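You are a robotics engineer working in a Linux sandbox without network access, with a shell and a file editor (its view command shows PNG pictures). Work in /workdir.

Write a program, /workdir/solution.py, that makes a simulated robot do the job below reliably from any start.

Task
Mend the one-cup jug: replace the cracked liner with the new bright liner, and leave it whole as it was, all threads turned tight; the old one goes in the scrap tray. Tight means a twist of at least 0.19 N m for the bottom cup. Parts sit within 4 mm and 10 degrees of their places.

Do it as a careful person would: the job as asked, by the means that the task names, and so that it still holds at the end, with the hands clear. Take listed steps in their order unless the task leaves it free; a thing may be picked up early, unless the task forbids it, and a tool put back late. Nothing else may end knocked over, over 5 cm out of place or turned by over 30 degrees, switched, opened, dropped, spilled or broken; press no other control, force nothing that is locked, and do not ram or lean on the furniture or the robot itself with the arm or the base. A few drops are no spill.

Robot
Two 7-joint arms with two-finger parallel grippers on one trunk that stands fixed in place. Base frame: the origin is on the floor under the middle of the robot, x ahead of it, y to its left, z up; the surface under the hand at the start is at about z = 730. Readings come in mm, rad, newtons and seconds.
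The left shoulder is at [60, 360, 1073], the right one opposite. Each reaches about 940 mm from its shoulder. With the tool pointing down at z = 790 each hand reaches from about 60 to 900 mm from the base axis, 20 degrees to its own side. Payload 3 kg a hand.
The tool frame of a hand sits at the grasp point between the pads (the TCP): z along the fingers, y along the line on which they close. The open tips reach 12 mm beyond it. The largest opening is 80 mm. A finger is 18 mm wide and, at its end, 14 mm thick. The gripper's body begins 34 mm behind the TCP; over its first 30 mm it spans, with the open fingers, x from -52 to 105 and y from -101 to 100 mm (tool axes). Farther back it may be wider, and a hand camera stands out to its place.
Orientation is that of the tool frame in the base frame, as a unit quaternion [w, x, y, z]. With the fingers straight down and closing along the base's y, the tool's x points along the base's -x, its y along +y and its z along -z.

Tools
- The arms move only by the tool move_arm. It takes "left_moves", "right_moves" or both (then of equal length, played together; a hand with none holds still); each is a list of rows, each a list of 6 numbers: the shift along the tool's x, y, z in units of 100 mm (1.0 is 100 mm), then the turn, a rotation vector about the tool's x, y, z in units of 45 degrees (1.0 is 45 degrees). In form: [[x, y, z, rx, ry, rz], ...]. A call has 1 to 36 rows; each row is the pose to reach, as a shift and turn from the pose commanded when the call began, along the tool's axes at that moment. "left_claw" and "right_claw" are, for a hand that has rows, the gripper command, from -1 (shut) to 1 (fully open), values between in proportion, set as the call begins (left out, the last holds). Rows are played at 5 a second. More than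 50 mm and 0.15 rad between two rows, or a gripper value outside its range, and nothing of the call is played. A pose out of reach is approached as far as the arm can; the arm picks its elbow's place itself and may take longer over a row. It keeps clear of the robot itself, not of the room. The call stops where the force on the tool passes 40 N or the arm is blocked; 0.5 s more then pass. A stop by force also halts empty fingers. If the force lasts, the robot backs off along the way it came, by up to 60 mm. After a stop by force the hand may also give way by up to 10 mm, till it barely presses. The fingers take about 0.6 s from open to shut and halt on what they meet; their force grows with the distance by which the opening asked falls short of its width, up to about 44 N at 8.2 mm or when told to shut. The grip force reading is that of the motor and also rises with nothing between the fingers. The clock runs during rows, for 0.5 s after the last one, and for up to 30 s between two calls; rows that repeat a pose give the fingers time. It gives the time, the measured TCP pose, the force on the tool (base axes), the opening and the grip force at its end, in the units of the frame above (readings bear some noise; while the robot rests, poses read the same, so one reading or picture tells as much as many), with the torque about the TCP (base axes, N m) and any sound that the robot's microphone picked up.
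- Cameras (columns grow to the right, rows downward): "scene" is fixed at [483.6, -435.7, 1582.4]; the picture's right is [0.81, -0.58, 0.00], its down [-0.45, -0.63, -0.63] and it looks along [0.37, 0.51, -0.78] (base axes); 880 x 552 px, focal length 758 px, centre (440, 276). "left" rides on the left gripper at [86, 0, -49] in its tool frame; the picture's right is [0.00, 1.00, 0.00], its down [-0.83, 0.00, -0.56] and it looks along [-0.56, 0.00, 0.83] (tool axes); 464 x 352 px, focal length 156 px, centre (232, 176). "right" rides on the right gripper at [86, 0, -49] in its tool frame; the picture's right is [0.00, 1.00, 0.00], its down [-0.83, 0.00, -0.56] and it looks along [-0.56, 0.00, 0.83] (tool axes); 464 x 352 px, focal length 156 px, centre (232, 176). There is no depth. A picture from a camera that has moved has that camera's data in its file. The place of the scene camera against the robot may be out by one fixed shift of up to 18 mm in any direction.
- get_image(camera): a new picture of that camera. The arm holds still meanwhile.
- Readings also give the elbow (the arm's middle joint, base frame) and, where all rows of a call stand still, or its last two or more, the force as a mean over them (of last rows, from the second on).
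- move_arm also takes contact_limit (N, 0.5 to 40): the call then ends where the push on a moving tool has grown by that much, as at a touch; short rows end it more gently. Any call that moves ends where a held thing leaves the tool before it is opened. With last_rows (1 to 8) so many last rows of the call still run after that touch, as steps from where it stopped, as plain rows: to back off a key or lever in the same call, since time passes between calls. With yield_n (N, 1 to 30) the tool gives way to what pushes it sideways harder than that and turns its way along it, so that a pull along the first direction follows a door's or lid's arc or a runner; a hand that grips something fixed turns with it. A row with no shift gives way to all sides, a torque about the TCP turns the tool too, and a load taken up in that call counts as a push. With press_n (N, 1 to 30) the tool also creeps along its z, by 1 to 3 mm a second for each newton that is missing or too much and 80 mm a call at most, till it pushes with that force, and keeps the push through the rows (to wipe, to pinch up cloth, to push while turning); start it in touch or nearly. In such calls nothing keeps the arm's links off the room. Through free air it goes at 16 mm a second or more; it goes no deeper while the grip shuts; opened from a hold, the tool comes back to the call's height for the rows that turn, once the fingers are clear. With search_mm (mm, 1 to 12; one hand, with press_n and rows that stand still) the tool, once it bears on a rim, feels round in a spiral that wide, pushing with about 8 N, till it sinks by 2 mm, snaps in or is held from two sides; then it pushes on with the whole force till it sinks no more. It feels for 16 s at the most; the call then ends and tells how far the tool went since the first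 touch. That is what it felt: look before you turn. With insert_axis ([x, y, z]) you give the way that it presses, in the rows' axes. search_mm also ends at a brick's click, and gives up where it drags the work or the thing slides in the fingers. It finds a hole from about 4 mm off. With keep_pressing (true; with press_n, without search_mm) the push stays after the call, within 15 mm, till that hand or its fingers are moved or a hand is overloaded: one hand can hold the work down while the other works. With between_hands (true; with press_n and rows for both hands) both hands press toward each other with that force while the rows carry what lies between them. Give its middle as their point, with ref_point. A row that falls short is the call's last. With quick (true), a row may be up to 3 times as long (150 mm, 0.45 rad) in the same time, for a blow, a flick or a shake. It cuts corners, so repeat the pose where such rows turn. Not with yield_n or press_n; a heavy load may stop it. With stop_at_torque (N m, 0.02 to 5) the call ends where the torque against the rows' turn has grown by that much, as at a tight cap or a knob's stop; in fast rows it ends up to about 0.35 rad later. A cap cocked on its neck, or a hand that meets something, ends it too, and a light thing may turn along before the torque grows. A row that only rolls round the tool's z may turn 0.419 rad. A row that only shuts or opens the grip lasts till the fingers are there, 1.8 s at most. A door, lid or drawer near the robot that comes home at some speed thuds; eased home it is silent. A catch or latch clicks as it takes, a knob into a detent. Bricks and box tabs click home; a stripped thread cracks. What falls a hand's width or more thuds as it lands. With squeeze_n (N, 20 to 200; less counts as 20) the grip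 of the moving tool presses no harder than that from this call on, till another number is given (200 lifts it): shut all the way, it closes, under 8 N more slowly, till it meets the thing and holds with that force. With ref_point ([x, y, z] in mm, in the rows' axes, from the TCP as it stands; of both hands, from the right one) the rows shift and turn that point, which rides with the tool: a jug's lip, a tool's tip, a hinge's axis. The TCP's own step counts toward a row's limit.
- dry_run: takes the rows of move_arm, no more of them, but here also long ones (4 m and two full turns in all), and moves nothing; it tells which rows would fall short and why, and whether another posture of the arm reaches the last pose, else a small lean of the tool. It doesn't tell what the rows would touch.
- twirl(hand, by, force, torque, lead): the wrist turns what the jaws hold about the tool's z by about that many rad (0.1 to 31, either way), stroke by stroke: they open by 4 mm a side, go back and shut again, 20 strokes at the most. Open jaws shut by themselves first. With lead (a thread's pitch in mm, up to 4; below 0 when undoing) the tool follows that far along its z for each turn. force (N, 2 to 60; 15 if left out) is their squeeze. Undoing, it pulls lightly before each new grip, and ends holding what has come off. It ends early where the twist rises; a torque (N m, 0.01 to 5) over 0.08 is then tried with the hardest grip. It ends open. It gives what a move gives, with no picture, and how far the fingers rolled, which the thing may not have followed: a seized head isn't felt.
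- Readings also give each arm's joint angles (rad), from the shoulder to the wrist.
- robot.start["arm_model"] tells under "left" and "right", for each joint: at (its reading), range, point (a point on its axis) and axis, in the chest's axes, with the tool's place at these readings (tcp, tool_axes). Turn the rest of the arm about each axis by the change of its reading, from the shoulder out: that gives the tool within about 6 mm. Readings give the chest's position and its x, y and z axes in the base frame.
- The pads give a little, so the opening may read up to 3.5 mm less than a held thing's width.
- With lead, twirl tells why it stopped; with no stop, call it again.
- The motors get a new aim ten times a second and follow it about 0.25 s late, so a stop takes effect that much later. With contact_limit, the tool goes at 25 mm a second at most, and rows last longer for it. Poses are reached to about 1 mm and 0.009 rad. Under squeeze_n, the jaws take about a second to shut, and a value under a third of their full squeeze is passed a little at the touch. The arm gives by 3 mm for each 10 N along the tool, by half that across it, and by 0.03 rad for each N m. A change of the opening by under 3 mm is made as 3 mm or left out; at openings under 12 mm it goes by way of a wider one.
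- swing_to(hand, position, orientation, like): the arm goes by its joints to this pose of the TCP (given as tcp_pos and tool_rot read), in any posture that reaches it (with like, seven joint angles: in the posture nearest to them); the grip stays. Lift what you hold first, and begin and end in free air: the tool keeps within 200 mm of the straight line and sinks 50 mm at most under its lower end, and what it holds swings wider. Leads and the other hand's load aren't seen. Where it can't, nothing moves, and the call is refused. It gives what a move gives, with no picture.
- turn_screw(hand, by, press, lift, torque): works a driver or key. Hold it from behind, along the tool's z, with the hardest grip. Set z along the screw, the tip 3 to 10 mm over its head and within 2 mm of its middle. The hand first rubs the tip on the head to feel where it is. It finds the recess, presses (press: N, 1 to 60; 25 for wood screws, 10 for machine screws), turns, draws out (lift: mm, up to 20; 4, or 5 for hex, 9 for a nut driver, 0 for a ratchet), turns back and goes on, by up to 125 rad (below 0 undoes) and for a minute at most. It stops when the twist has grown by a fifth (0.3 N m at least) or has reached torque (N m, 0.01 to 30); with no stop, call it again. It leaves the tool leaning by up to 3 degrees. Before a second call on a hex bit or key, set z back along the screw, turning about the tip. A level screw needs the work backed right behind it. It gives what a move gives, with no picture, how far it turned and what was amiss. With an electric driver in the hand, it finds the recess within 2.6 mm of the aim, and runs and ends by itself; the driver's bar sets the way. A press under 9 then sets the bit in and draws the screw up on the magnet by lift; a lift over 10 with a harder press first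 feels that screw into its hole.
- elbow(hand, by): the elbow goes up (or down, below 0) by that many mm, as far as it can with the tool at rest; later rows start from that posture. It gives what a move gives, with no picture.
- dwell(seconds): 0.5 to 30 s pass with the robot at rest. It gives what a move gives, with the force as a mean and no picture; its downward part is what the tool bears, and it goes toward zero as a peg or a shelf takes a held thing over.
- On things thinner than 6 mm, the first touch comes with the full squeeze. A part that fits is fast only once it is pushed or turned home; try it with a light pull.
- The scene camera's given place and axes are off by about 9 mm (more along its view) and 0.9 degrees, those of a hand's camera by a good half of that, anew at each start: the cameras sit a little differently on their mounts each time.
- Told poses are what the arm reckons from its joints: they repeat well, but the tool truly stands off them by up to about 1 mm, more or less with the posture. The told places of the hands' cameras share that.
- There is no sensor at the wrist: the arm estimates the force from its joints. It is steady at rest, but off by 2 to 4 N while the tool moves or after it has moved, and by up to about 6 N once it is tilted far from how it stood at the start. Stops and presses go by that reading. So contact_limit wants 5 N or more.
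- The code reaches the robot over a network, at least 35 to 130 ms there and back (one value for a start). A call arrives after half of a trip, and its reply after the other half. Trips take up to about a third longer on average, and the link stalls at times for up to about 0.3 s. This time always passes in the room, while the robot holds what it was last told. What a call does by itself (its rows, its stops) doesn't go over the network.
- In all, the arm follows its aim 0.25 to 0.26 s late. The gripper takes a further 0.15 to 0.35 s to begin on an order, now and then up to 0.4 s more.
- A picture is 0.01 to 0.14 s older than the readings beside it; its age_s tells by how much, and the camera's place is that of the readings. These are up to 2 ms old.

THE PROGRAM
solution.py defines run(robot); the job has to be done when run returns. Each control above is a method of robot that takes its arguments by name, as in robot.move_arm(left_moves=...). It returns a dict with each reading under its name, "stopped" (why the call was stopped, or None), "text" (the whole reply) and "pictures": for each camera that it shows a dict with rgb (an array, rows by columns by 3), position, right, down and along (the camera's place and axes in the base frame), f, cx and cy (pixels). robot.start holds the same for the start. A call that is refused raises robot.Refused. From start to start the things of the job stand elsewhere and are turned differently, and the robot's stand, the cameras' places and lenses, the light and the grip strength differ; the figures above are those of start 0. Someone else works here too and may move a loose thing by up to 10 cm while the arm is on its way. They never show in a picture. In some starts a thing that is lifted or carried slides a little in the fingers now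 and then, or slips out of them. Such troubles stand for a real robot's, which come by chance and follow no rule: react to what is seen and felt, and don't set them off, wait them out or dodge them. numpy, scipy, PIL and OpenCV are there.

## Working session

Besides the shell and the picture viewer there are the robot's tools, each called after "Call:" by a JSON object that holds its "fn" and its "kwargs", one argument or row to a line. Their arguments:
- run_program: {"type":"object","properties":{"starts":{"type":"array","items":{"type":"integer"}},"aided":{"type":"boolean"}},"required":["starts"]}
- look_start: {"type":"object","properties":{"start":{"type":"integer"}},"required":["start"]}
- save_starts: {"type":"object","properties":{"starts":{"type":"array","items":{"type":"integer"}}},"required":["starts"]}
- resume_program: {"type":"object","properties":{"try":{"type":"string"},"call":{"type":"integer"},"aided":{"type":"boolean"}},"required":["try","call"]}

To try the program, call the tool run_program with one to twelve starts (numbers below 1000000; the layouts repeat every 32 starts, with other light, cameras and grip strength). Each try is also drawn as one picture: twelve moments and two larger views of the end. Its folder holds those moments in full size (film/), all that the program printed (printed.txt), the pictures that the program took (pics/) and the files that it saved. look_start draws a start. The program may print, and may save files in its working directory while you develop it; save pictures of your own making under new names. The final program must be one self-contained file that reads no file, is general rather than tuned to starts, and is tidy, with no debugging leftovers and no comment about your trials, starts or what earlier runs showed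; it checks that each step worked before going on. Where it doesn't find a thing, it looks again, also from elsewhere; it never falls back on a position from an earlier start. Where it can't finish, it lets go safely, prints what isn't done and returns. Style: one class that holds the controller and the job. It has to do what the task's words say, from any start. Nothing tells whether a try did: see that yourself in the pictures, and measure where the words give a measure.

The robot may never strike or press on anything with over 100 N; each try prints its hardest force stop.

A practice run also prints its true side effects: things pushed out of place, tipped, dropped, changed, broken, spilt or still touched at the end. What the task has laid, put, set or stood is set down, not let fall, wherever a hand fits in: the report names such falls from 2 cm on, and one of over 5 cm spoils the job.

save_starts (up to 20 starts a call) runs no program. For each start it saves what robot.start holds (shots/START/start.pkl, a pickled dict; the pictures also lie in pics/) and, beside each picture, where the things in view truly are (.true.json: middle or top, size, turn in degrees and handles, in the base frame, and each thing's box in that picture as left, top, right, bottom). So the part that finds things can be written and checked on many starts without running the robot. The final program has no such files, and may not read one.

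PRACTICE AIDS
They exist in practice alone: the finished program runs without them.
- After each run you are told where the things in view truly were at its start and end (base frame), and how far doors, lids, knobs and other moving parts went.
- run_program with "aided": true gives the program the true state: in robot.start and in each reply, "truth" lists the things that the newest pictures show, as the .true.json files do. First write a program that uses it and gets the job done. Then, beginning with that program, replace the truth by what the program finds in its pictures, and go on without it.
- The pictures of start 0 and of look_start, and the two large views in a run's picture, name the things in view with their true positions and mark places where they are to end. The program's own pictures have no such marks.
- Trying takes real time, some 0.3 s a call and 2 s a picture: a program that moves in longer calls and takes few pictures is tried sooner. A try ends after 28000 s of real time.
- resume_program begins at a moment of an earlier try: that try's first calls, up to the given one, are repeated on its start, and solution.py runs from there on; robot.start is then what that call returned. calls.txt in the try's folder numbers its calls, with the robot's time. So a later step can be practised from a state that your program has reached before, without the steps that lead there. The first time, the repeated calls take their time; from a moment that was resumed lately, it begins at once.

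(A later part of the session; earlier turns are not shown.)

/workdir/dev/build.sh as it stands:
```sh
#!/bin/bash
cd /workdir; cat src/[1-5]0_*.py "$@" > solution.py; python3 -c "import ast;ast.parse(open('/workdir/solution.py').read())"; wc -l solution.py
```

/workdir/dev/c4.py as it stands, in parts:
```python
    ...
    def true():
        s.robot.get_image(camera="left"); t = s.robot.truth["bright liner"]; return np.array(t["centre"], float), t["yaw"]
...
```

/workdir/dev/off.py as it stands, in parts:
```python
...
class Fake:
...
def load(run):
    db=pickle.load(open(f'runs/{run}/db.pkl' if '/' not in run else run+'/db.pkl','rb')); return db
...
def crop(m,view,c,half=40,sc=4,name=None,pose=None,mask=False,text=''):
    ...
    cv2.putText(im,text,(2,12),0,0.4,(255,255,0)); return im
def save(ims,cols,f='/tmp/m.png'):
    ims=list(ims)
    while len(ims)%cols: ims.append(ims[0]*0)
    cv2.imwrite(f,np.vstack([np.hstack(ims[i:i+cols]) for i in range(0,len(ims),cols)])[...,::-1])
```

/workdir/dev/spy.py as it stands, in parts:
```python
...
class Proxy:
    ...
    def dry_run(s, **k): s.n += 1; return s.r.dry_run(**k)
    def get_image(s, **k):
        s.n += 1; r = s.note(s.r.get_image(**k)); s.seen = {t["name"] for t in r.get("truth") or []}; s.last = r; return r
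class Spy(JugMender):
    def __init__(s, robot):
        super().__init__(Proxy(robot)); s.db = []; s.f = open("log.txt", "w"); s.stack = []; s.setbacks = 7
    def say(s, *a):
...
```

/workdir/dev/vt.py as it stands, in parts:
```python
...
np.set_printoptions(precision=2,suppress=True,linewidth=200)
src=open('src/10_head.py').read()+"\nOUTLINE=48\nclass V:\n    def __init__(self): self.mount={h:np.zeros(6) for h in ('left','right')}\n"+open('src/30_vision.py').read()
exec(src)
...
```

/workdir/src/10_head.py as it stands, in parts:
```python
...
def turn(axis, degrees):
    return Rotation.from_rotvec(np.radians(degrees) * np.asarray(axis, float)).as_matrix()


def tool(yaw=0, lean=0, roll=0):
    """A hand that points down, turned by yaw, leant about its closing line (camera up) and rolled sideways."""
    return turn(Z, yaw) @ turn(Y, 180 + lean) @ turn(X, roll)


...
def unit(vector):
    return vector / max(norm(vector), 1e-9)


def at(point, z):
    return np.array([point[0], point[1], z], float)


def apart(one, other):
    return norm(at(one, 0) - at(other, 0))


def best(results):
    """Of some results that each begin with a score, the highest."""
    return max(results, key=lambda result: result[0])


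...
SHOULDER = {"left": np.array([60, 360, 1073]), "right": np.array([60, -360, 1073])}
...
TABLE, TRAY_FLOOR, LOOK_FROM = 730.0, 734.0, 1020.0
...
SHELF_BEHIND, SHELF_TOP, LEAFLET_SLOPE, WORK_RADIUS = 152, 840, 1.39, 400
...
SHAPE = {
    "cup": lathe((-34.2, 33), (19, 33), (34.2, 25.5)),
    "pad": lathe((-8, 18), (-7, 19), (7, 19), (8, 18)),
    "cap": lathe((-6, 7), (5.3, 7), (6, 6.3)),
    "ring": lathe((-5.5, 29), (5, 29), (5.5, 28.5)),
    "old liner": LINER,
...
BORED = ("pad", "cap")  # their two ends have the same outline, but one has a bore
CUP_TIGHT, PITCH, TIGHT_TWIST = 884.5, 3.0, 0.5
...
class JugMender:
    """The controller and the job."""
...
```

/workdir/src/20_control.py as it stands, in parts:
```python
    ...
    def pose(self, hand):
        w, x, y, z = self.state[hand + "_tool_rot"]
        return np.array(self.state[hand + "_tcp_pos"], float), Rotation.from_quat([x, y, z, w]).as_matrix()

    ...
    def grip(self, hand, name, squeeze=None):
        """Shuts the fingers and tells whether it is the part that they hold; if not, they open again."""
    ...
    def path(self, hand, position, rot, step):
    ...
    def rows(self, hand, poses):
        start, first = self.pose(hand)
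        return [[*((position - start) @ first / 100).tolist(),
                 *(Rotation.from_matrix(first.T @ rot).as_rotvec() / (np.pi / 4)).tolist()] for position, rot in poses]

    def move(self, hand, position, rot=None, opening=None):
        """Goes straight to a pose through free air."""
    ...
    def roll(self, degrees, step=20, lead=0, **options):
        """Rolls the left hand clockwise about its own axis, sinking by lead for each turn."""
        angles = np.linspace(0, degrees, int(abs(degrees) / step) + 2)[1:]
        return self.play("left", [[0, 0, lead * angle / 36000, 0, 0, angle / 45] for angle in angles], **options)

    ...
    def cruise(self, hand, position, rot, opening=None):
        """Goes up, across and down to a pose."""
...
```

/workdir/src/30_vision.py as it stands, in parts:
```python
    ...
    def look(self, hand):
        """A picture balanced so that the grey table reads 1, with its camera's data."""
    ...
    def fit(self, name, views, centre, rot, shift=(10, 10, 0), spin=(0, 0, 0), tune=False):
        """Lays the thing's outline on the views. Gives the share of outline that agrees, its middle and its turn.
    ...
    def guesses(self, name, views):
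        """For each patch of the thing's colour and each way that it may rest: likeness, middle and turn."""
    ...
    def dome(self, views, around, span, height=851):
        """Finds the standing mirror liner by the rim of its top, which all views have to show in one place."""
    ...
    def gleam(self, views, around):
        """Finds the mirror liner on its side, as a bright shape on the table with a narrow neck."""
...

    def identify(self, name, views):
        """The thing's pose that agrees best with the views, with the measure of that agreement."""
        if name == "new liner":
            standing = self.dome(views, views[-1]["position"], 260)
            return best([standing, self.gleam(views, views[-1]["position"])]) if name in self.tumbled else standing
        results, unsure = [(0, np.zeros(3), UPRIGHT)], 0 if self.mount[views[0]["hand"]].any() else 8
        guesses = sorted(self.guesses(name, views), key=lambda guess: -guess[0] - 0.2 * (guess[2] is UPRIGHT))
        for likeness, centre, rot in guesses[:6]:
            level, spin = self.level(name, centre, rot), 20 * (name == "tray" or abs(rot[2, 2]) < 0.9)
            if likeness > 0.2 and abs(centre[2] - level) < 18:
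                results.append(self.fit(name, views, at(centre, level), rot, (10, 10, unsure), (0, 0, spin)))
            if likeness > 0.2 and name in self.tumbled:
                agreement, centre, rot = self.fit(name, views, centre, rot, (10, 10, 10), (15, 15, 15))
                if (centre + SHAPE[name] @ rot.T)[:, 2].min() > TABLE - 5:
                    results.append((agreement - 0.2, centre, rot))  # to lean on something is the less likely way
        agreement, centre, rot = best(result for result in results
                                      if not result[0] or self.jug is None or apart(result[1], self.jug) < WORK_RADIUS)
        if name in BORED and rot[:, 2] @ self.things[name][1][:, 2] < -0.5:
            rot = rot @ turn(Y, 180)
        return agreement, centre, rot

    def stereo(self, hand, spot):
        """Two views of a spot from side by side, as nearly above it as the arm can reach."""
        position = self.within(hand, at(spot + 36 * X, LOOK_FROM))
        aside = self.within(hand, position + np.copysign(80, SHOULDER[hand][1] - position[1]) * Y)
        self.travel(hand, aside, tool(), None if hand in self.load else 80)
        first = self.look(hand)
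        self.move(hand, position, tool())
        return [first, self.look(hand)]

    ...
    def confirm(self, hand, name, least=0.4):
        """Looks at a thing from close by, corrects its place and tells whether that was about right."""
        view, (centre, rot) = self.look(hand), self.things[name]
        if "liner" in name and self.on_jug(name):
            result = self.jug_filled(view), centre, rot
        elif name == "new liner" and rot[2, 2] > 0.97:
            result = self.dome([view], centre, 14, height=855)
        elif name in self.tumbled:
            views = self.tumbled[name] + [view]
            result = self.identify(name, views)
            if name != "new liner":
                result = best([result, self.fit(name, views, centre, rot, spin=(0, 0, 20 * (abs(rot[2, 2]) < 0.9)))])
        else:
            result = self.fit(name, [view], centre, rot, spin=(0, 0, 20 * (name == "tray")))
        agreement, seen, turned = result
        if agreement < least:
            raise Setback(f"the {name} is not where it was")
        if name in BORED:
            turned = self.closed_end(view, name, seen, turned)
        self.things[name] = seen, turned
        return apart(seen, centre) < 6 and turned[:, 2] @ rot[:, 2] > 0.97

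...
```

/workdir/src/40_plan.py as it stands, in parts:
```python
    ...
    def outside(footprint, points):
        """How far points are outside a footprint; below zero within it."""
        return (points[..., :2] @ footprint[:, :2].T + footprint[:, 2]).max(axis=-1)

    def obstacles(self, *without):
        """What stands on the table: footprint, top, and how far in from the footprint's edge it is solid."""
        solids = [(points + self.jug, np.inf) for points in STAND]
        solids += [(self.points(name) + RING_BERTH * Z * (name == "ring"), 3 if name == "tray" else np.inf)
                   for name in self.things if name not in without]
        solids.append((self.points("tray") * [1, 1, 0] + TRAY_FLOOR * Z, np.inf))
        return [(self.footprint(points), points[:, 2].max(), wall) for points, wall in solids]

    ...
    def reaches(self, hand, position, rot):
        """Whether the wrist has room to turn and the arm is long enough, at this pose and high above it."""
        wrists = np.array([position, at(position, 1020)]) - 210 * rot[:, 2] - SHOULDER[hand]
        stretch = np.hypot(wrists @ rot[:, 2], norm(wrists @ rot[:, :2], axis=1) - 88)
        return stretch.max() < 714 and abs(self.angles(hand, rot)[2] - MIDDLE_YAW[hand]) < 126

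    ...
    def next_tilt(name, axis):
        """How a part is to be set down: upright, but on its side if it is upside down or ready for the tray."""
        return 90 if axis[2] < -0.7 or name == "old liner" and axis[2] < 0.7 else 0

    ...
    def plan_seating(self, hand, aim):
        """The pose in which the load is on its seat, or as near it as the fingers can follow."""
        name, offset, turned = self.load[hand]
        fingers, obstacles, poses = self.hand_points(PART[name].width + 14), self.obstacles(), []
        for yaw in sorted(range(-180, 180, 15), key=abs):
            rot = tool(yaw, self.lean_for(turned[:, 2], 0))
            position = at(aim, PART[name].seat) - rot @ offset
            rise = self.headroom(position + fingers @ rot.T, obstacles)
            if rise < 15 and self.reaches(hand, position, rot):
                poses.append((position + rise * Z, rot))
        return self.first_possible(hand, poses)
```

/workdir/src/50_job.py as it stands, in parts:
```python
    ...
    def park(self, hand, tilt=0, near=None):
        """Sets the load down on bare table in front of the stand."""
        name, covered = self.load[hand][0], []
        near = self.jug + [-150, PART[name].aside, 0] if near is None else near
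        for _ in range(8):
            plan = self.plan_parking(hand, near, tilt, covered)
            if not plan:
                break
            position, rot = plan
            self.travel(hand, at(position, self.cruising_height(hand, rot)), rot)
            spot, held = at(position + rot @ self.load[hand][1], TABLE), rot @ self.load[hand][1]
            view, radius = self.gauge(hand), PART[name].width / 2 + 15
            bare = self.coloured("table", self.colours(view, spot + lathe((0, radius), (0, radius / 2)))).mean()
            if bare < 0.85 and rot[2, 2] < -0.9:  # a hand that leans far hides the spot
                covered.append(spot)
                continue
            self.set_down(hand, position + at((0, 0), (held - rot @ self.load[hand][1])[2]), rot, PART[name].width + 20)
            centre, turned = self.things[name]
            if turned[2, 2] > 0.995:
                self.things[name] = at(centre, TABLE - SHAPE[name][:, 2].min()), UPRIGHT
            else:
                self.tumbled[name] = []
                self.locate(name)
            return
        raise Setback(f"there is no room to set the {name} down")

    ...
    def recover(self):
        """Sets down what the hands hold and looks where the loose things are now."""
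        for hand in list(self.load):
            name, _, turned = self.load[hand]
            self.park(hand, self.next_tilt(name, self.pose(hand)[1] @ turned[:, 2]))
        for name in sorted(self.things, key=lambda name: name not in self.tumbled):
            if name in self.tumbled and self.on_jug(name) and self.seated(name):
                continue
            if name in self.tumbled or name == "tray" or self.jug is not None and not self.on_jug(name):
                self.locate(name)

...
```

Call:
{"fn": "run_program", "kwargs": {
  "starts": [200,201,202,203,204,205,206,207,208,209,210,211]
}}

```text
start 200: the program ran to its end; ended at 635 s after 588 calls; force stops 0; side effects: rw cup is still touched; picture: runs/053_start200/film.png
truly, at the start (base frame, mm): one-cup jug middle [708.0, 60.0, 802.0], turned -90.0 degrees; bright liner middle [722.0, 255.0, 799.0], turned -106.0 degrees; bottom cup middle [708.0, 80.0, 885.0], turned -90.0 degrees; scrap top [774.0, -150.0, 734.0], turned -76.0 degrees; scrap tray middle [774.0, -150.0, 747.0], turned -76.0 degrees; pump bellows middle [658.0, 525.0, 744.0], turned -90.0 degrees; leaflet middle [967.0, 30.0, 973.0], turned -90.0 degrees; pump spring middle [733.0, 520.0, 743.0], turned -90.0 degrees
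truly, at the end (base frame, mm): one-cup jug middle [717.0, 61.0, 802.0], turned -63.0 degrees; bright liner middle [708.0, 79.0, 823.0], turned -106.0 degrees; centring ring middle [707.0, 79.0, 868.0], turned -63.0 degrees; pressure pad middle [708.0, 79.0, 892.0], turned -58.0 degrees; bottom cup middle [611.0, 276.0, 941.0], turned 130.0 degrees; cracked liner middle [769.0, -155.0, 758.0], turned 3.0 degrees; scrap top [767.0, -151.0, 734.0], turned -76.0 degrees; pump bellows middle [658.0, 525.0, 744.0], turned -90.0 degrees; pump spring middle [733.0, 520.0, 743.0], turned -90.0 degrees; press cap middle [813.0, 500.0, 737.0], turned -90.0 degrees; leaflet middle [967.0, 30.0, 973.0], turned -90.0 degrees; pump collar middle [823.0, 590.0, 741.0], turned -90.0 degrees
Setback: the cup slipped out of the fingers.
Setback: the cup does not go onto its seat.
Setback: there is no room to set the cup down.
Setback: there is no room to set the cup down.
Setback: there is no room to set the cup down.
Setback: there is no room to set the cup down.
Setback: there is no room to set the cup down.
Setback: there is no room to set the cup down.
Setback: there is no room to set the cup down.
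Setback: there is no room to set the cup down.
Setback: there is no room to set the cup down.
Setback: there is no room to set the cup down.
Stopped: there is no room to set the cup down. Not done: put the jug together, tighten the cup.
The left hand is not clear: there is no room to set the cup down.

start 201: the program ran to its end; ended at 441 s after 286 calls; force stops 0; side effects: none; picture: runs/053_start201/film.png
truly, at the start (base frame, mm): one-cup jug middle [758.0, 60.0, 802.0], turned -90.0 degrees; bright liner middle [829.0, 299.0, 799.0], turned -83.0 degrees; bottom cup middle [758.0, 80.0, 885.0], turned -90.0 degrees; scrap top [647.0, -170.0, 734.0], turned -121.0 degrees; scrap tray middle [647.0, -170.0, 747.0], turned -121.0 degrees; pump bellows middle [708.0, 525.0, 744.0], turned -90.0 degrees; pump spring middle [783.0, 520.0, 743.0], turned -90.0 degrees
truly, at the end (base frame, mm): one-cup jug middle [758.0, 58.0, 802.0], turned -90.0 degrees; bottom cup middle [758.0, 79.0, 885.0], turned -87.0 degrees; cracked liner middle [648.0, -169.0, 758.0], turned -31.0 degrees; scrap top [647.0, -170.0, 734.0], turned -121.0 degrees; scrap tray middle [647.0, -170.0, 747.0], turned -121.0 degrees
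The jug is mended.

start 202: the program ran to its end; ended at 440 s after 267 calls; force stops 0; side effects: none; picture: runs/053_start202/film.png
truly, at the start (base frame, mm): one-cup jug middle [708.0, 110.0, 802.0], turned -90.0 degrees; bright liner middle [725.0, 274.0, 799.0], turned -92.0 degrees; bottom cup middle [708.0, 130.0, 885.0], turned -90.0 degrees; scrap top [664.0, -108.0, 734.0], turned -108.0 degrees; scrap tray middle [664.0, -108.0, 747.0], turned -108.0 degrees; leaflet middle [965.0, 82.0, 973.0], turned -91.0 degrees
truly, at the end (base frame, mm): one-cup jug middle [709.0, 108.0, 802.0], turned -89.0 degrees; bottom cup middle [708.0, 129.0, 885.0], turned -86.0 degrees; cracked liner middle [657.0, -105.0, 758.0], turned -18.0 degrees; scrap tray middle [664.0, -108.0, 747.0], turned -108.0 degrees
The jug is mended.

start 203: the program ran to its end; ended at 444 s after 267 calls; force stops 0; side effects: none; picture: runs/053_start203/film.png
truly, at the start (base frame, mm): one-cup jug middle [708.0, 110.0, 802.0], turned -90.0 degrees; bright liner middle [665.0, 284.0, 799.0], turned -60.0 degrees; bottom cup middle [708.0, 130.0, 885.0], turned -90.0 degrees; scrap top [715.0, -97.0, 734.0], turned -96.0 degrees; scrap tray middle [715.0, -97.0, 747.0], turned -96.0 degrees; leaflet middle [969.0, 77.0, 973.0], turned -92.0 degrees
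truly, at the end (base frame, mm): one-cup jug middle [709.0, 109.0, 802.0], turned -90.0 degrees; bottom cup middle [709.0, 129.0, 885.0], turned -87.0 degrees; cracked liner middle [717.0, -96.0, 758.0], turned -6.0 degrees; scrap top [715.0, -97.0, 734.0], turned -96.0 degrees
The jug is mended.

start 204: the program ran to its end; ended at 466 s after 297 calls; force stops 0; side effects: none; picture: runs/053_start204/film.png
truly, at the start (base frame, mm): one-cup jug middle [758.0, 60.0, 802.0], turned -90.0 degrees; bright liner middle [861.0, -8.0, 799.0], turned 165.0 degrees; bottom cup middle [758.0, 80.0, 885.0], turned -90.0 degrees; scrap top [620.0, -156.0, 734.0], turned -72.0 degrees; scrap tray middle [620.0, -156.0, 747.0], turned -72.0 degrees; pump bellows middle [708.0, 525.0, 744.0], turned -90.0 degrees
truly, at the end (base frame, mm): one-cup jug middle [758.0, 59.0, 802.0], turned -90.0 degrees; bottom cup middle [757.0, 79.0, 885.0], turned -87.0 degrees; cracked liner middle [641.0, -151.0, 758.0], turned 17.0 degrees; scrap top [620.0, -156.0, 734.0], turned -72.0 degrees; scrap tray middle [620.0, -156.0, 747.0], turned -72.0 degrees; pump bellows middle [708.0, 525.0, 744.0], turned -90.0 degrees
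The jug is mended.

start 205: the program ran to its end; ended at 608 s after 383 calls; force stops 0; side effects: none; picture: runs/053_start205/film.png
truly, at the start (base frame, mm): one-cup jug middle [808.0, 110.0, 802.0], turned -90.0 degrees; bright liner middle [769.0, 236.0, 799.0], turned 156.0 degrees; bottom cup middle [808.0, 130.0, 885.0], turned -90.0 degrees; scrap top [742.0, -104.0, 734.0], turned -59.0 degrees; scrap tray middle [742.0, -104.0, 747.0], turned -59.0 degrees
truly, at the end (base frame, mm): one-cup jug middle [809.0, 108.0, 802.0], turned -88.0 degrees; bottom cup middle [808.0, 129.0, 885.0], turned -86.0 degrees; cracked liner middle [742.0, -105.0, 758.0], turned 30.0 degrees; scrap top [742.0, -104.0, 734.0], turned -59.0 degrees
Setback: the cap cannot be brought over the jug as it is held.
Setback: the pad cannot be brought over the jug as it is held.
Setback: the pad cannot be brought over the jug as it is held.
The jug is mended.

start 206: the program ran to its end; ended at 448 s after 270 calls; force stops 0; side effects: none; picture: runs/053_start206/film.png
truly, at the start (base frame, mm): one-cup jug middle [758.0, 60.0, 802.0], turned -90.0 degrees; bright liner middle [841.0, 102.0, 799.0], turned -19.0 degrees; bottom cup middle [758.0, 80.0, 885.0], turned -90.0 degrees; scrap top [720.0, -193.0, 734.0], turned -74.0 degrees; scrap tray middle [720.0, -193.0, 747.0], turned -74.0 degrees
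truly, at the end (base frame, mm): one-cup jug middle [759.0, 58.0, 802.0], turned -89.0 degrees; bottom cup middle [758.0, 79.0, 885.0], turned -86.0 degrees; cracked liner middle [723.0, -193.0, 757.0], turned 16.0 degrees; scrap top [720.0, -193.0, 734.0], turned -74.0 degrees; scrap tray middle [720.0, -193.0, 747.0], turned -74.0 degrees; pump bellows middle [708.0, 525.0, 744.0], turned -90.0 degrees
The jug is mended.

start 207: the program ran to its end; ended at 441 s after 268 calls; force stops 0; side effects: none; picture: runs/053_start207/film.png
truly, at the start (base frame, mm): one-cup jug middle [708.0, 109.0, 802.0], turned -90.0 degrees; bright liner middle [710.0, 287.0, 799.0], turned 34.0 degrees; bottom cup middle [708.0, 130.0, 885.0], turned -90.0 degrees; scrap top [724.0, -102.0, 734.0], turned -122.0 degrees; scrap tray middle [724.0, -102.0, 747.0], turned -122.0 degrees
truly, at the end (base frame, mm): one-cup jug middle [709.0, 108.0, 802.0], turned -90.0 degrees; bottom cup middle [708.0, 129.0, 885.0], turned -88.0 degrees; cracked liner middle [725.0, -102.0, 758.0], turned -32.0 degrees; scrap top [724.0, -102.0, 734.0], turned -122.0 degrees
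The jug is mended.

start 208: the program ran to its end; ended at 431 s after 270 calls; force stops 0; side effects: none; picture: runs/053_start208/film.png
truly, at the start (base frame, mm): one-cup jug middle [808.0, 110.0, 802.0], turned -90.0 degrees; bright liner middle [906.0, 242.0, 799.0], turned 45.0 degrees; bottom cup middle [808.0, 130.0, 885.0], turned -90.0 degrees; scrap top [773.0, -67.0, 734.0], turned -87.0 degrees; scrap tray middle [773.0, -67.0, 747.0], turned -87.0 degrees
truly, at the end (base frame, mm): one-cup jug middle [809.0, 108.0, 802.0], turned -90.0 degrees; bottom cup middle [808.0, 129.0, 885.0], turned -87.0 degrees; cracked liner middle [766.0, -69.0, 758.0], turned 2.0 degrees; scrap top [773.0, -67.0, 734.0], turned -87.0 degrees
The jug is mended.

start 209: the program ran to its end; ended at 490 s after 320 calls; force stops 0; side effects: none; picture: runs/053_start209/film.png
truly, at the start (base frame, mm): one-cup jug middle [808.0, 110.0, 802.0], turned -90.0 degrees; bright liner middle [803.0, 286.0, 799.0], turned -153.0 degrees; bottom cup middle [808.0, 130.0, 885.0], turned -90.0 degrees; scrap top [675.0, -114.0, 734.0], turned -101.0 degrees; scrap tray middle [675.0, -114.0, 747.0], turned -101.0 degrees; pump bellows middle [758.0, 575.0, 744.0], turned -90.0 degrees
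truly, at the end (base frame, mm): one-cup jug middle [809.0, 109.0, 802.0], turned -90.0 degrees; bottom cup middle [809.0, 129.0, 885.0], turned -39.0 degrees; cracked liner middle [680.0, -123.0, 758.0], turned -12.0 degrees; scrap top [676.0, -124.0, 734.0], turned -101.0 degrees; scrap tray middle [676.0, -124.0, 747.0], turned -101.0 degrees
Setback: the cup slipped out of the fingers.
Setback: the old liner slipped out of the fingers.
The jug is mended.

start 210: the program ran to its end; ended at 449 s after 271 calls; force stops 0; side effects: none; picture: runs/053_start210/film.png
truly, at the start (base frame, mm): one-cup jug middle [758.0, 10.0, 802.0], turned -90.0 degrees; bright liner middle [683.0, 279.0, 799.0], turned 158.0 degrees; bottom cup middle [758.0, 30.0, 885.0], turned -90.0 degrees; scrap top [736.0, -201.0, 734.0], turned -64.0 degrees; scrap tray middle [736.0, -201.0, 747.0], turned -64.0 degrees
truly, at the end (base frame, mm): one-cup jug middle [759.0, 9.0, 802.0], turned -90.0 degrees; bottom cup middle [759.0, 30.0, 885.0], turned -88.0 degrees; cracked liner middle [741.0, -199.0, 757.0], turned 25.0 degrees; scrap top [736.0, -201.0, 734.0], turned -64.0 degrees; pump bellows middle [708.0, 475.0, 744.0], turned -90.0 degrees; scrap tray middle [736.0, -201.0, 747.0], turned -64.0 degrees
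The jug is mended.

start 211: the program ran to its end; ended at 458 s after 287 calls; force stops 0; side effects: none; picture: runs/053_start211/film.png
truly, at the start (base frame, mm): one-cup jug middle [708.0, 9.0, 802.0], turned -90.0 degrees; bright liner middle [791.0, 33.0, 799.0], turned -41.0 degrees; bottom cup middle [708.0, 30.0, 885.0], turned -90.0 degrees; scrap top [585.0, -233.0, 734.0], turned -95.0 degrees; scrap tray middle [585.0, -233.0, 747.0], turned -95.0 degrees; pump bellows middle [658.0, 475.0, 744.0], turned -90.0 degrees
truly, at the end (base frame, mm): one-cup jug middle [709.0, 8.0, 802.0], turned -89.0 degrees; bottom cup middle [708.0, 29.0, 885.0], turned -86.0 degrees; cracked liner middle [586.0, -236.0, 757.0], turned -6.0 degrees; scrap top [585.0, -233.0, 734.0], turned -95.0 degrees; scrap tray middle [585.0, -233.0, 747.0], turned -95.0 degrees; pump bellows middle [658.0, 475.0, 744.0], turned -90.0 degrees; pump spring middle [733.0, 470.0, 743.0], turned -90.0 degrees
The jug is mended.
```

View /workdir/runs/053_start200/film.png

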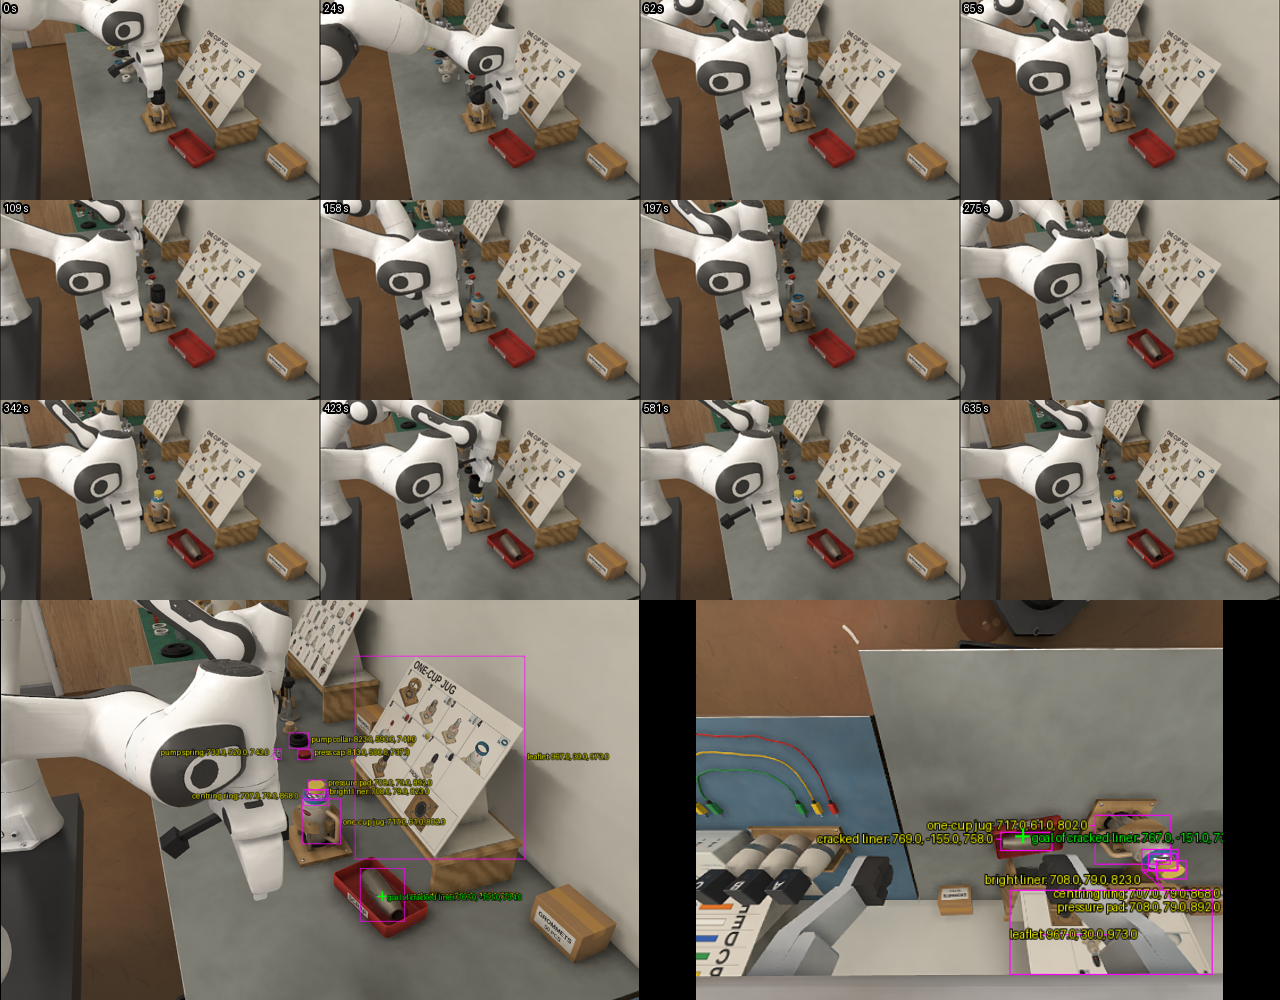

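```bash
cd /workdir; cp solution.py dev/final_053.py; dev/build.sh dev/spy.py; sed -i 's/s.setbacks = 7/s.setbacks = 9/' solution.py; ls runs/053_start200/pics | grep png | wc -l;  ls runs/053_start200/pics | grep png | sed -n '36,70p' | tr '\n' ' '
```

```text
1125 solution.py
154
185_left.png 187_left.png 189_left.png 193_left.png 201_left.png 211_left.png 213_left.png 217_left.png 225_left.png 232_left.png 237_left.png 244_left.png 252_left.png 256_left.png 265_left.png 267_left.png 269_left.png 271_left.png 274_right.png 276_right.png 280_left.png 284_left.png 292_left.png 345_left.png 348_left.png 352_left.png 355_left.png 358_left.png 361_left.png 364_left.png 367_left.png 370_left.png 373_left.png 376_left.png 379_left.png 
```

Call:
{"fn": "run_program", "kwargs": {
  "starts": [200,205,209],
  "aided": true
}}

```text
start 200: the program ran to its end; ended at 452 s after 281 calls; force stops 0; side effects: none; picture: runs/054_start200/film.png
truly, at the start (base frame, mm): one-cup jug middle [708.0, 60.0, 802.0], turned -90.0 degrees; bright liner middle [722.0, 255.0, 799.0], turned -106.0 degrees; bottom cup middle [708.0, 80.0, 885.0], turned -90.0 degrees; scrap top [774.0, -150.0, 734.0], turned -76.0 degrees; scrap tray middle [774.0, -150.0, 747.0], turned -76.0 degrees; pump bellows middle [658.0, 525.0, 744.0], turned -90.0 degrees; leaflet middle [967.0, 30.0, 973.0], turned -90.0 degrees; pump spring middle [733.0, 520.0, 743.0], turned -90.0 degrees
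truly, at the end (base frame, mm): one-cup jug middle [708.0, 59.0, 802.0], turned -90.0 degrees; bottom cup middle [708.0, 79.0, 885.0], turned -88.0 degrees; cracked liner middle [788.0, -151.0, 757.0], turned 3.0 degrees; scrap top [767.0, -151.0, 734.0], turned -76.0 degrees
The jug is mended.
rel yaw 2.0

start 205: the program ran to its end; ended at 451 s after 267 calls; force stops 0; side effects: none; picture: runs/054_start205/film.png
truly, at the start (base frame, mm): one-cup jug middle [808.0, 110.0, 802.0], turned -90.0 degrees; bright liner middle [769.0, 236.0, 799.0], turned 156.0 degrees; bottom cup middle [808.0, 130.0, 885.0], turned -90.0 degrees; scrap top [742.0, -104.0, 734.0], turned -59.0 degrees; scrap tray middle [742.0, -104.0, 747.0], turned -59.0 degrees
truly, at the end (base frame, mm): one-cup jug middle [809.0, 109.0, 802.0], turned -90.0 degrees; bottom cup middle [809.0, 130.0, 885.0], turned -89.0 degrees; cracked liner middle [736.0, -108.0, 758.0], turned 31.0 degrees; scrap top [742.0, -104.0, 734.0], turned -59.0 degrees
The jug is mended.
rel yaw 1.0

start 209: the program ran to its end; ended at 427 s after 267 calls; force stops 0; side effects: none; picture: runs/054_start209/film.png
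truly, at the start (base frame, mm): one-cup jug middle [808.0, 110.0, 802.0], turned -90.0 degrees; bright liner middle [803.0, 286.0, 799.0], turned -153.0 degrees; bottom cup middle [808.0, 130.0, 885.0], turned -90.0 degrees; scrap top [675.0, -114.0, 734.0], turned -101.0 degrees; scrap tray middle [675.0, -114.0, 747.0], turned -101.0 degrees; pump bellows middle [758.0, 575.0, 744.0], turned -90.0 degrees
truly, at the end (base frame, mm): one-cup jug middle [809.0, 109.0, 802.0], turned -89.0 degrees; bottom cup middle [809.0, 129.0, 885.0], turned -87.0 degrees; cracked liner middle [667.0, -112.0, 758.0], turned -11.0 degrees; scrap top [675.0, -114.0, 734.0], turned -101.0 degrees; scrap tray middle [675.0, -114.0, 747.0], turned -101.0 degrees
The jug is mended.
rel yaw 2.0
```

```bash
cd /workdir; cat > dev/pm.py <<'EOF'
import sys,cv2,numpy as np,glob
# pm.py run cols scale n n n ...
run,cols,sc=sys.argv[1],int(sys.argv[2]),float(sys.argv[3]); ims=[]
for n in sys.argv[4:]:
    f=glob.glob(f'runs/{run}/pics/{int(n):03d}_*.png')[0]; im=cv2.resize(cv2.imread(f),None,fx=sc,fy=sc,interpolation=cv2.INTER_AREA if sc<1 else cv2.INTER_CUBIC); cv2.putText(im,n,(4,14),0,0.5,(0,255,255)); ims.append(im)
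while len(ims)%cols: ims.append(ims[0]*0)
cv2.imwrite('/tmp/m.png',np.vstack([np.hstack(ims[i:i+cols]) for i in range(0,len(ims),cols)]))
EOF
sed -n '224,296p' runs/053_start200/calls.txt | awk '{printf "%s %s %s; ", $1,$2,substr($4,1,3)}'; cat runs/053_start200/pics/232_left.json | head -c 600; python3 dev/pm.py 053_start200 3 1 225 232 237 244 252 256 284 292 345
```

```text
224 340.8 mov; 225 342.2 mov; 226 343.8 mov; 227 343.9 get; 228 345.3 mov; 229 345.4 get; 230 347.5 mov; 231 347.6 get; 232 349.1 mov; 233 349.2 get; 234 351.8 mov; 235 355.1 mov; 236 355.1 get; 237 356.8 mov; 238 356.9 get; 239 360.5 mov; 240 363.5 mov; 241 363.6 get; 242 363.9 dry; 243 366.6 mov; 244 368.0 mov; 245 368.2 get; 246 369.7 mov; 247 372.9 mov; 248 374.3 mov; 249 374.4 dry; 250 377.2 mov; 251 381.4 mov; 252 381.5 get; 253 381.6 dry; 254 382.6 mov; 255 384.4 mov; 256 385.4 mov; 257 387.0 mov; 258 388.0 mov; 259 389.0 mov; 260 390.7 mov; 261 391.7 mov; 262 392.7 mov; 263 394.3 mov; 264 395.3 mov; 265 396.3 mov; 266 398.0 mov; 267 399.0 mov; 268 400.0 mov; 269 401.5 mov; 270 402.6 mov; 271 403.6 mov; 272 405.1 mov; 273 406.1 mov; 274 407.3 mov; 275 408.9 mov; 276 409.9 mov; 277 410.9 mov; 278 412.5 mov; 279 413.5 mov; 280 414.5 mov; 281 416.2 mov; 282 417.2 mov; 283 418.2 mov; 284 419.8 mov; 285 420.8 mov; 286 421.9 mov; 287 423.5 mov; 288 424.5 mov; 289 425.5 mov; 290 427.1 mov; 291 428.2 mov; 292 429.2 mov; 293 430.8 mov; 294 431.8 mov; 295 432.8 mov; 296 434.5 mov; {"position": [621.3, 80.3, 981.9], "right": [0.0025, 1.0, 0.0007], "down": [0.8269, -0.0025, 0.5624], "along": [0.5624, -0.0008, -0.8269], "f": 156.5, "cx": 232.0, "cy": 176.0, "age_s": 0.043}
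```

View /tmp/m.png

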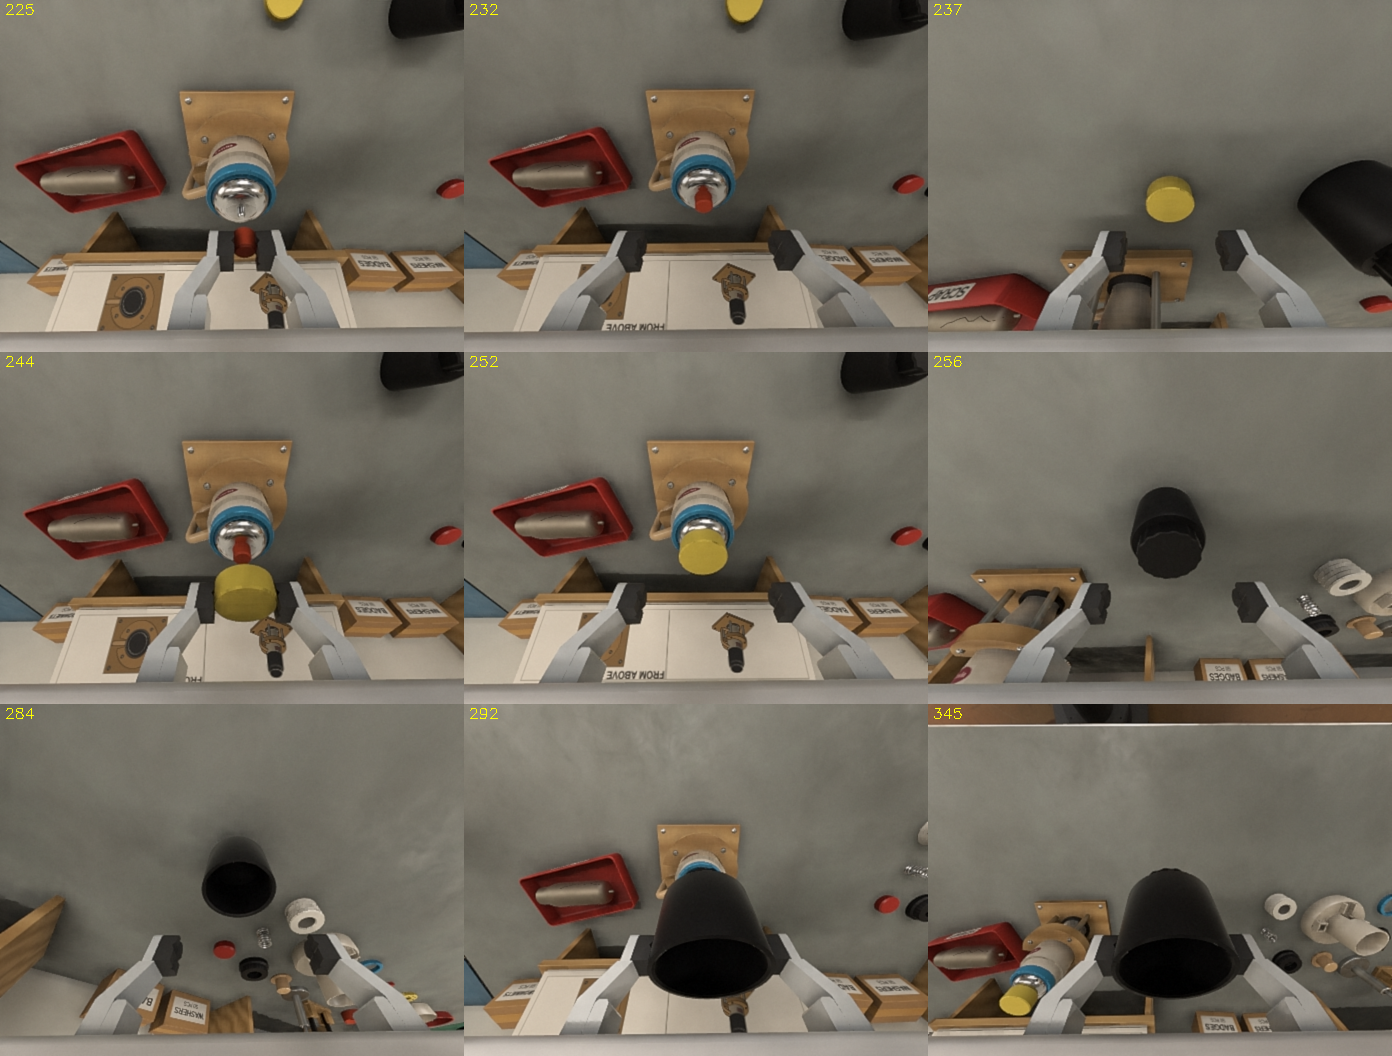

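```bash
cd /workdir; cat >> dev/off.py <<'EOF'
import json
from PIL import Image
def pic_view(m,run,n):
    f=glob.glob(f'runs/{run}/pics/{n:03d}_*.png')[0]; j=json.load(open(f[:-4]+'.json')); j['rgb']=np.asarray(Image.open(f).convert('RGB')); m.robot.pic=j
    v=m.look('left' if 'left' in f else 'right'); v['id']=n; return v
def pic_mender(run):
    m=JugMender(Fake()); ns=sorted(int(f.split('/')[-1][:3]) for f in glob.glob(f'runs/{run}/pics/*_left.png')); ns=[n for n in ns if n>0]
    q,c,r=m.identify('cup',[pic_view(m,run,n) for n in ns[:2]]); q,c,r=m.fit('cup',[pic_view(m,run,n) for n in ns[2:6]],at(c,CUP_TIGHT),UPRIGHT,tune=True); m.jug=at(c,0); print('jug',q,c); return m
EOF
cat > dev/t15.py <<'EOF'
exec(open('dev/off.py').read())
run='053_start200'; m=pic_mender(run); m.things['tray']=np.array([767,-151,747.5]),turn(Z,-76); m.things['cup']=np.zeros(3),UPRIGHT; m.tumbled['cup']=[]
V={n:pic_view(m,run,n) for n in (265,267,269,271,280,284)}; ims=[]
for ns in ((265,267),(269,271),(269,271,284)):
    vs=[V[n] for n in ns]
    print(ns,[(round(g[0],2),g[2][:,2].round(1).tolist()) for g in sorted(m.guesses('cup',vs),key=lambda g:-g[0])[:7]])
    q,c,r=m.identify('cup',vs); print('  ',q,c,r[:,2])
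    for rot in (UPRIGHT,turn(Y,180)): print('     ',m.fit('cup',vs,at(c,764.2),rot)[:2])
    ims+=[crop(m,v,c,60,2,'cup',(c,r),False,str(v['id'])) for v in vs[-2:]]
save(ims,6)
EOF
python3 dev/t15.py
```

```text
jug 0.9127794671427027 [707.51  80.14 884.5 ]
(265, 267) [(np.float64(1.0), [0.0, 0.0, 1.0]), (np.float64(1.0), [0.8, 0.6, 0.0]), (np.float64(1.0), [-0.9, -0.3, 0.0]), (np.float64(1.0), [0.0, 0.0, -1.0]), (np.float64(0.97), [-0.8, -0.6, 0.0]), (np.float64(0.92), [-0.5, 0.9, 0.0]), (np.float64(0.91), [-0.5, -0.9, 0.0])]
   0.7374550021012111 [658.09 390.27 764.2 ] [ 0.  0. -1.]
      (np.float64(0.7073140894137556), array([664.68, 393.89, 764.2 ]))
      (np.float64(0.7376203082794603), array([658.09, 390.26, 764.2 ]))
(269, 271) [(np.float64(1.0), [0.0, 0.0, 1.0]), (np.float64(1.0), [0.0, 0.0, -1.0]), (np.float64(0.91), [-0.8, 0.6, 0.0]), (np.float64(0.88), [-0.9, -0.3, 0.0]), (np.float64(0.88), [-1.0, 0.0, 0.0]), (np.float64(0.88), [-0.8, -0.6, 0.0]), (np.float64(0.87), [-0.9, 0.3, 0.0])]
   0.7351859889267507 [658.82 391.25 781.14] [-0.18 -0.16  0.97]
      (np.float64(0.51601458578574), array([661.05, 390.73, 764.2 ]))
      (np.float64(0.6694063477103604), array([656.73, 389.09, 764.2 ]))
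(269, 271, 284) [(np.float64(1.0), [0.0, 0.0, 1.0]), (np.float64(0.95), [0.9, -0.3, 0.0]), (np.float64(0.93), [0.0, 0.0, -1.0]), (np.float64(0.92), [1.0, 0.0, 0.0]), (np.float64(0.92), [0.8, -0.6, 0.0]), (np.float64(0.9), [-0.2, 1.0, 0.0]), (np.float64(0.89), [-0.5, 0.9, 0.0])]
   0.596612456399507 [657.85 389.51 764.2 ] [ 0.  0. -1.]
      (np.float64(0.3654437503070726), array([662.34, 397.07, 764.2 ]))
      (np.float64(0.595702582648299), array([657.85, 389.51, 764.2 ]))
```

View /tmp/m.png

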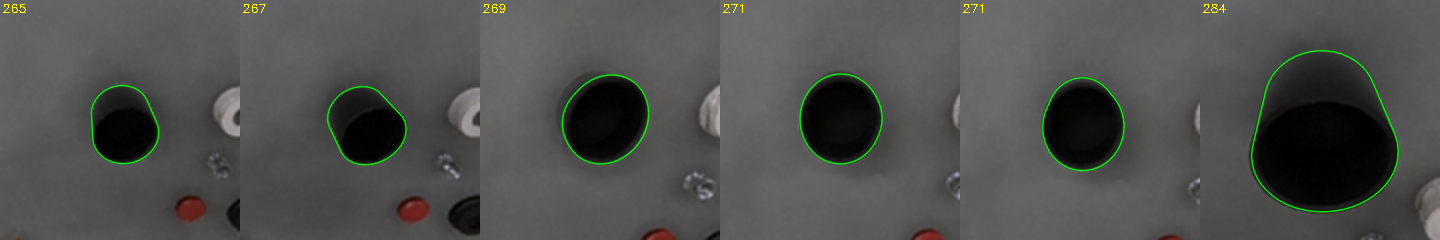

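```bash
cd /workdir; cat > dev/e20.py <<'EOF'

def run(robot):
    s = JugMender(robot); s.jug = np.array([808, 130, 0.])
    s.move("left", np.array([700, 200, 1030.]), tool())
    u = unit(at(s.jug - SHOULDER["left"], 0))
    for z in (890, 930, 1020):
        for yaw in (0, -60, -150, 60):
            out = []
            for d in range(780, 812, 4):
                p = at(SHOULDER["left"] + d * u, z)
                t = robot.dry_run(left_moves=s.rows("left", s.path("left", p, tool(yaw), 60)))["text"]
                out.append(f"{d}{'x' if 'fall short' in t else '.'}{'R' if s.reaches('left', p, tool(yaw)) else ''}")
            print(z, yaw, *out)
    print(t[:400])
EOF
dev/build.sh dev/e20.py; python3 - <<'EOF'
import glob,json,collections
S=collections.defaultdict(set)
for f in glob.glob('/workdir/shots/*/pics/*.true.json'):
    j=json.load(open(f)); j=j if isinstance(j,list) else j.get('things',j)
    for t in j:
        if t['name']=='bottom cup': S[(round(t['centre'][0]/2)*2,round(t['centre'][1]/10)*10)].add(int(f.split('/')[3])%32)
for k in sorted(S): print(k,sorted(S[k]))
EOF
```

```text
1072 solution.py
(708, -20) [24]
(708, 30) [1, 5, 19, 21, 23, 25, 26]
(708, 80) [8]
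(708, 130) [10, 11, 15, 22, 27, 30]
(758, 30) [7, 18]
(758, 80) [0, 2, 3, 9, 12, 14, 28, 29]
(758, 130) [4]
(758, 180) [6, 20]
(808, 130) [13, 16, 17, 31]
```

Call:
{"fn": "run_program", "kwargs": {
  "starts": [13],
  "aided": true
}}

```text
start 13: the program ran to its end; ended at 11 s after 97 calls; force stops 0; side effects: none; picture: runs/055_start13/film.png
truly, at the start (base frame, mm): one-cup jug middle [808.0, 110.0, 802.0], turned -90.0 degrees; bright liner middle [769.0, 236.0, 799.0], turned 156.0 degrees; bottom cup middle [808.0, 130.0, 885.0], turned -90.0 degrees; scrap top [742.0, -104.0, 734.0], turned -59.0 degrees; scrap tray middle [742.0, -104.0, 747.0], turned -59.0 degrees
truly, at the end (base frame, mm): one-cup jug middle [808.0, 110.0, 802.0], turned -90.0 degrees; bright liner middle [769.0, 236.0, 799.0], turned 156.0 degrees; bottom cup middle [808.0, 130.0, 885.0], turned -90.0 degrees; scrap top [742.0, -104.0, 734.0], turned -59.0 degrees; scrap tray middle [742.0, -104.0, 747.0], turned -59.0 degrees; leaflet middle [1062.0, 85.0, 973.0], turned -89.0 degrees
890 0 780.R 784.R 788. 792. 796. 800. 804. 808.
890 -60 780.R 784.R 788. 792. 796. 800. 804. 808.
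890 -150 780.R 784.R 788. 792. 796. 800. 804. 808.
890 60 780.R 784.R 788. 792. 796. 800. 804. 808.
930 0 780.R 784.R 788. 792. 796. 800. 804. 808x
930 -60 780.R 784.R 788. 792. 796. 800. 804. 808x
930 -150 780.R 784.R 788. 792. 796. 800. 804. 808x
930 60 780.R 784.R 788. 792. 796. 800. 804. 808x
1020 0 780.R 784.R 788. 792. 796x 800x 804x 808x
1020 -60 780.R 784.R 788. 792. 796x 800x 804x 808x
1020 -150 780.R 784.R 788. 792. 796x 800x 804x 808x
1020 60 780.R 784.R 788. 792. 796x 800x 804x 808x
left hand would fall short: row 9 (row 9: the arm is stretched; short by 18.0 mm and 0.122 rad; no clear posture reaches the last pose from here; it does with the tool turned by [-0.262, -0.454, 0.0] rad about the base axes)
```

```bash
cd /workdir; python3 - <<'EOF'
def sub(f,a,b):
    s=open(f).read(); assert s.count(a)==1,(f,a,s.count(a)); open(f,'w').write(s.replace(a,b))
V='src/30_vision.py'; P='src/40_plan.py'; J='src/50_job.py'
s=open(V).read(); a=s.index("    def identify("); b=s.index("    def stereo(")
s=s[:a]+'''    def propped(self, name, centre, rot):
        """Whether a thing in this pose has something to lean on."""
        points = centre + SHAPE[name] @ rot.T
        return points[:, 2].min() > TABLE - 5 and any(self.outside(footprint, points).min() < 5
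                                                      for footprint, _, _ in self.obstacles(name))

    def identify(self, name, views, *expected):
        """The thing's pose that agrees best with the views, with the measure of that agreement."""
        if name == "new liner":
            standing = self.dome(views, views[-1]["position"], 260)
            return best([standing, self.gleam(views, views[-1]["position"])]) if name in self.tumbled else standing
        results, unsure = [], 0 if self.mount[views[0]["hand"]].any() else 8
        guesses = sorted(self.guesses(name, views), key=lambda guess: -guess[0] - 0.2 * abs(guess[2][2, 2]))[:6]
        for centre, rot in [*expected, *(guess[1:] for guess in guesses if guess[0] > 0.2)]:
            level, spin = self.level(name, centre, rot), 20 * (name == "tray" or abs(rot[2, 2]) < 0.9)
            if abs(centre[2] - level) < 18:
                results.append(self.fit(name, views, at(centre, level), rot, (10, 10, unsure), (0, 0, spin)))
            if name in self.tumbled:
                agreement, centre, rot = self.fit(name, views, centre, rot, (10, 10, 10), (15, 15, 15))
                if self.propped(name, centre, rot):
                    results.append((agreement - 0.2, centre, rot))  # to lean on something is the less likely way
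        results = [result for result in results if self.jug is None or apart(result[1], self.jug) < WORK_RADIUS]
        agreement, centre, rot = best([(0, np.zeros(3), UPRIGHT), *results])
        if name in BORED and rot[:, 2] @ self.things[name][1][:, 2] < -0.5:
            rot = rot @ turn(Y, 180)
        return agreement, centre, rot

'''+s[b:]
open(V,'w').write(s)
sub(V,'''            views = self.tumbled[name] + [view]
            result = self.identify(name, views)
            if name != "new liner":
                result = best([result, self.fit(name, views, centre, rot, spin=(0, 0, 20 * (abs(rot[2, 2]) < 0.9)))])
''','''            result = self.identify(name, self.tumbled[name] + [view], (centre, rot))
''')
sub(P,'''            if rise < 15 and self.reaches(hand, position, rot):
''','''            if rise < 15:
''')
sub(J,'''            if bare < 0.85 and rot[2, 2] < -0.9:  # a hand that leans far hides the spot
''','''            if bare < 0.85 and rot[2, 2] < -0.9 and len(covered) < 3:  # else the hand or its load hides the table
''')
sub(J,'''            self.park(hand, self.next_tilt(name, self.pose(hand)[1] @ turned[:, 2]))
''','''            self.park(hand, self.next_tilt(name, self.pose(hand)[1] @ turned[:, 2]))
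            self.tumbled[name] = []
''')
EOF
python3 dev/t15.py | grep -v "^(\|^    "
cat > dev/e19.py <<'EOF'

def run(robot):
    s = JugMender(robot)
    def tru():
        r = robot.get_image(camera="right"); t = {x["name"]: x for x in r["truth"]}
        r = robot.get_image(camera="scene"); t.update({x["name"]: x for x in r["truth"]})
        return t
    t = tru(); s.jug = at(t["bottom cup"]["centre"], 0); print(t["bottom cup"], t["one-cup jug"]["yaw"])
    s.things["cup"] = at(s.jug, 884.5), UPRIGHT
    s.cruise("left", at(s.jug, 965), tool(0), 80)
    s.move("left", at(s.jug, 889.5), tool(0))
    s.grip("left", "cup", 30)
    s.roll(20, 4)
    for k in range(24):
        s.roll(2, 1.5)
        t = tru()
        print(s.state["left_torque"][2], (t["one-cup jug"]["yaw"], t["bottom cup"]["yaw"]), end="; ")
        if abs(s.state["left_torque"][2]) > 0.8: break
EOF
dev/build.sh dev/e19.py
```

```text
jug 0.9127794671427027 [707.51  80.14 884.5 ]
   0.7374550021012111 [658.09 390.27 764.2 ] [ 0.  0. -1.]
   0.6695669506019998 [656.71 389.07 764.2 ] [ 0.  0. -1.]
   0.596612456399507 [657.85 389.51 764.2 ] [ 0.  0. -1.]
1080 solution.py
```

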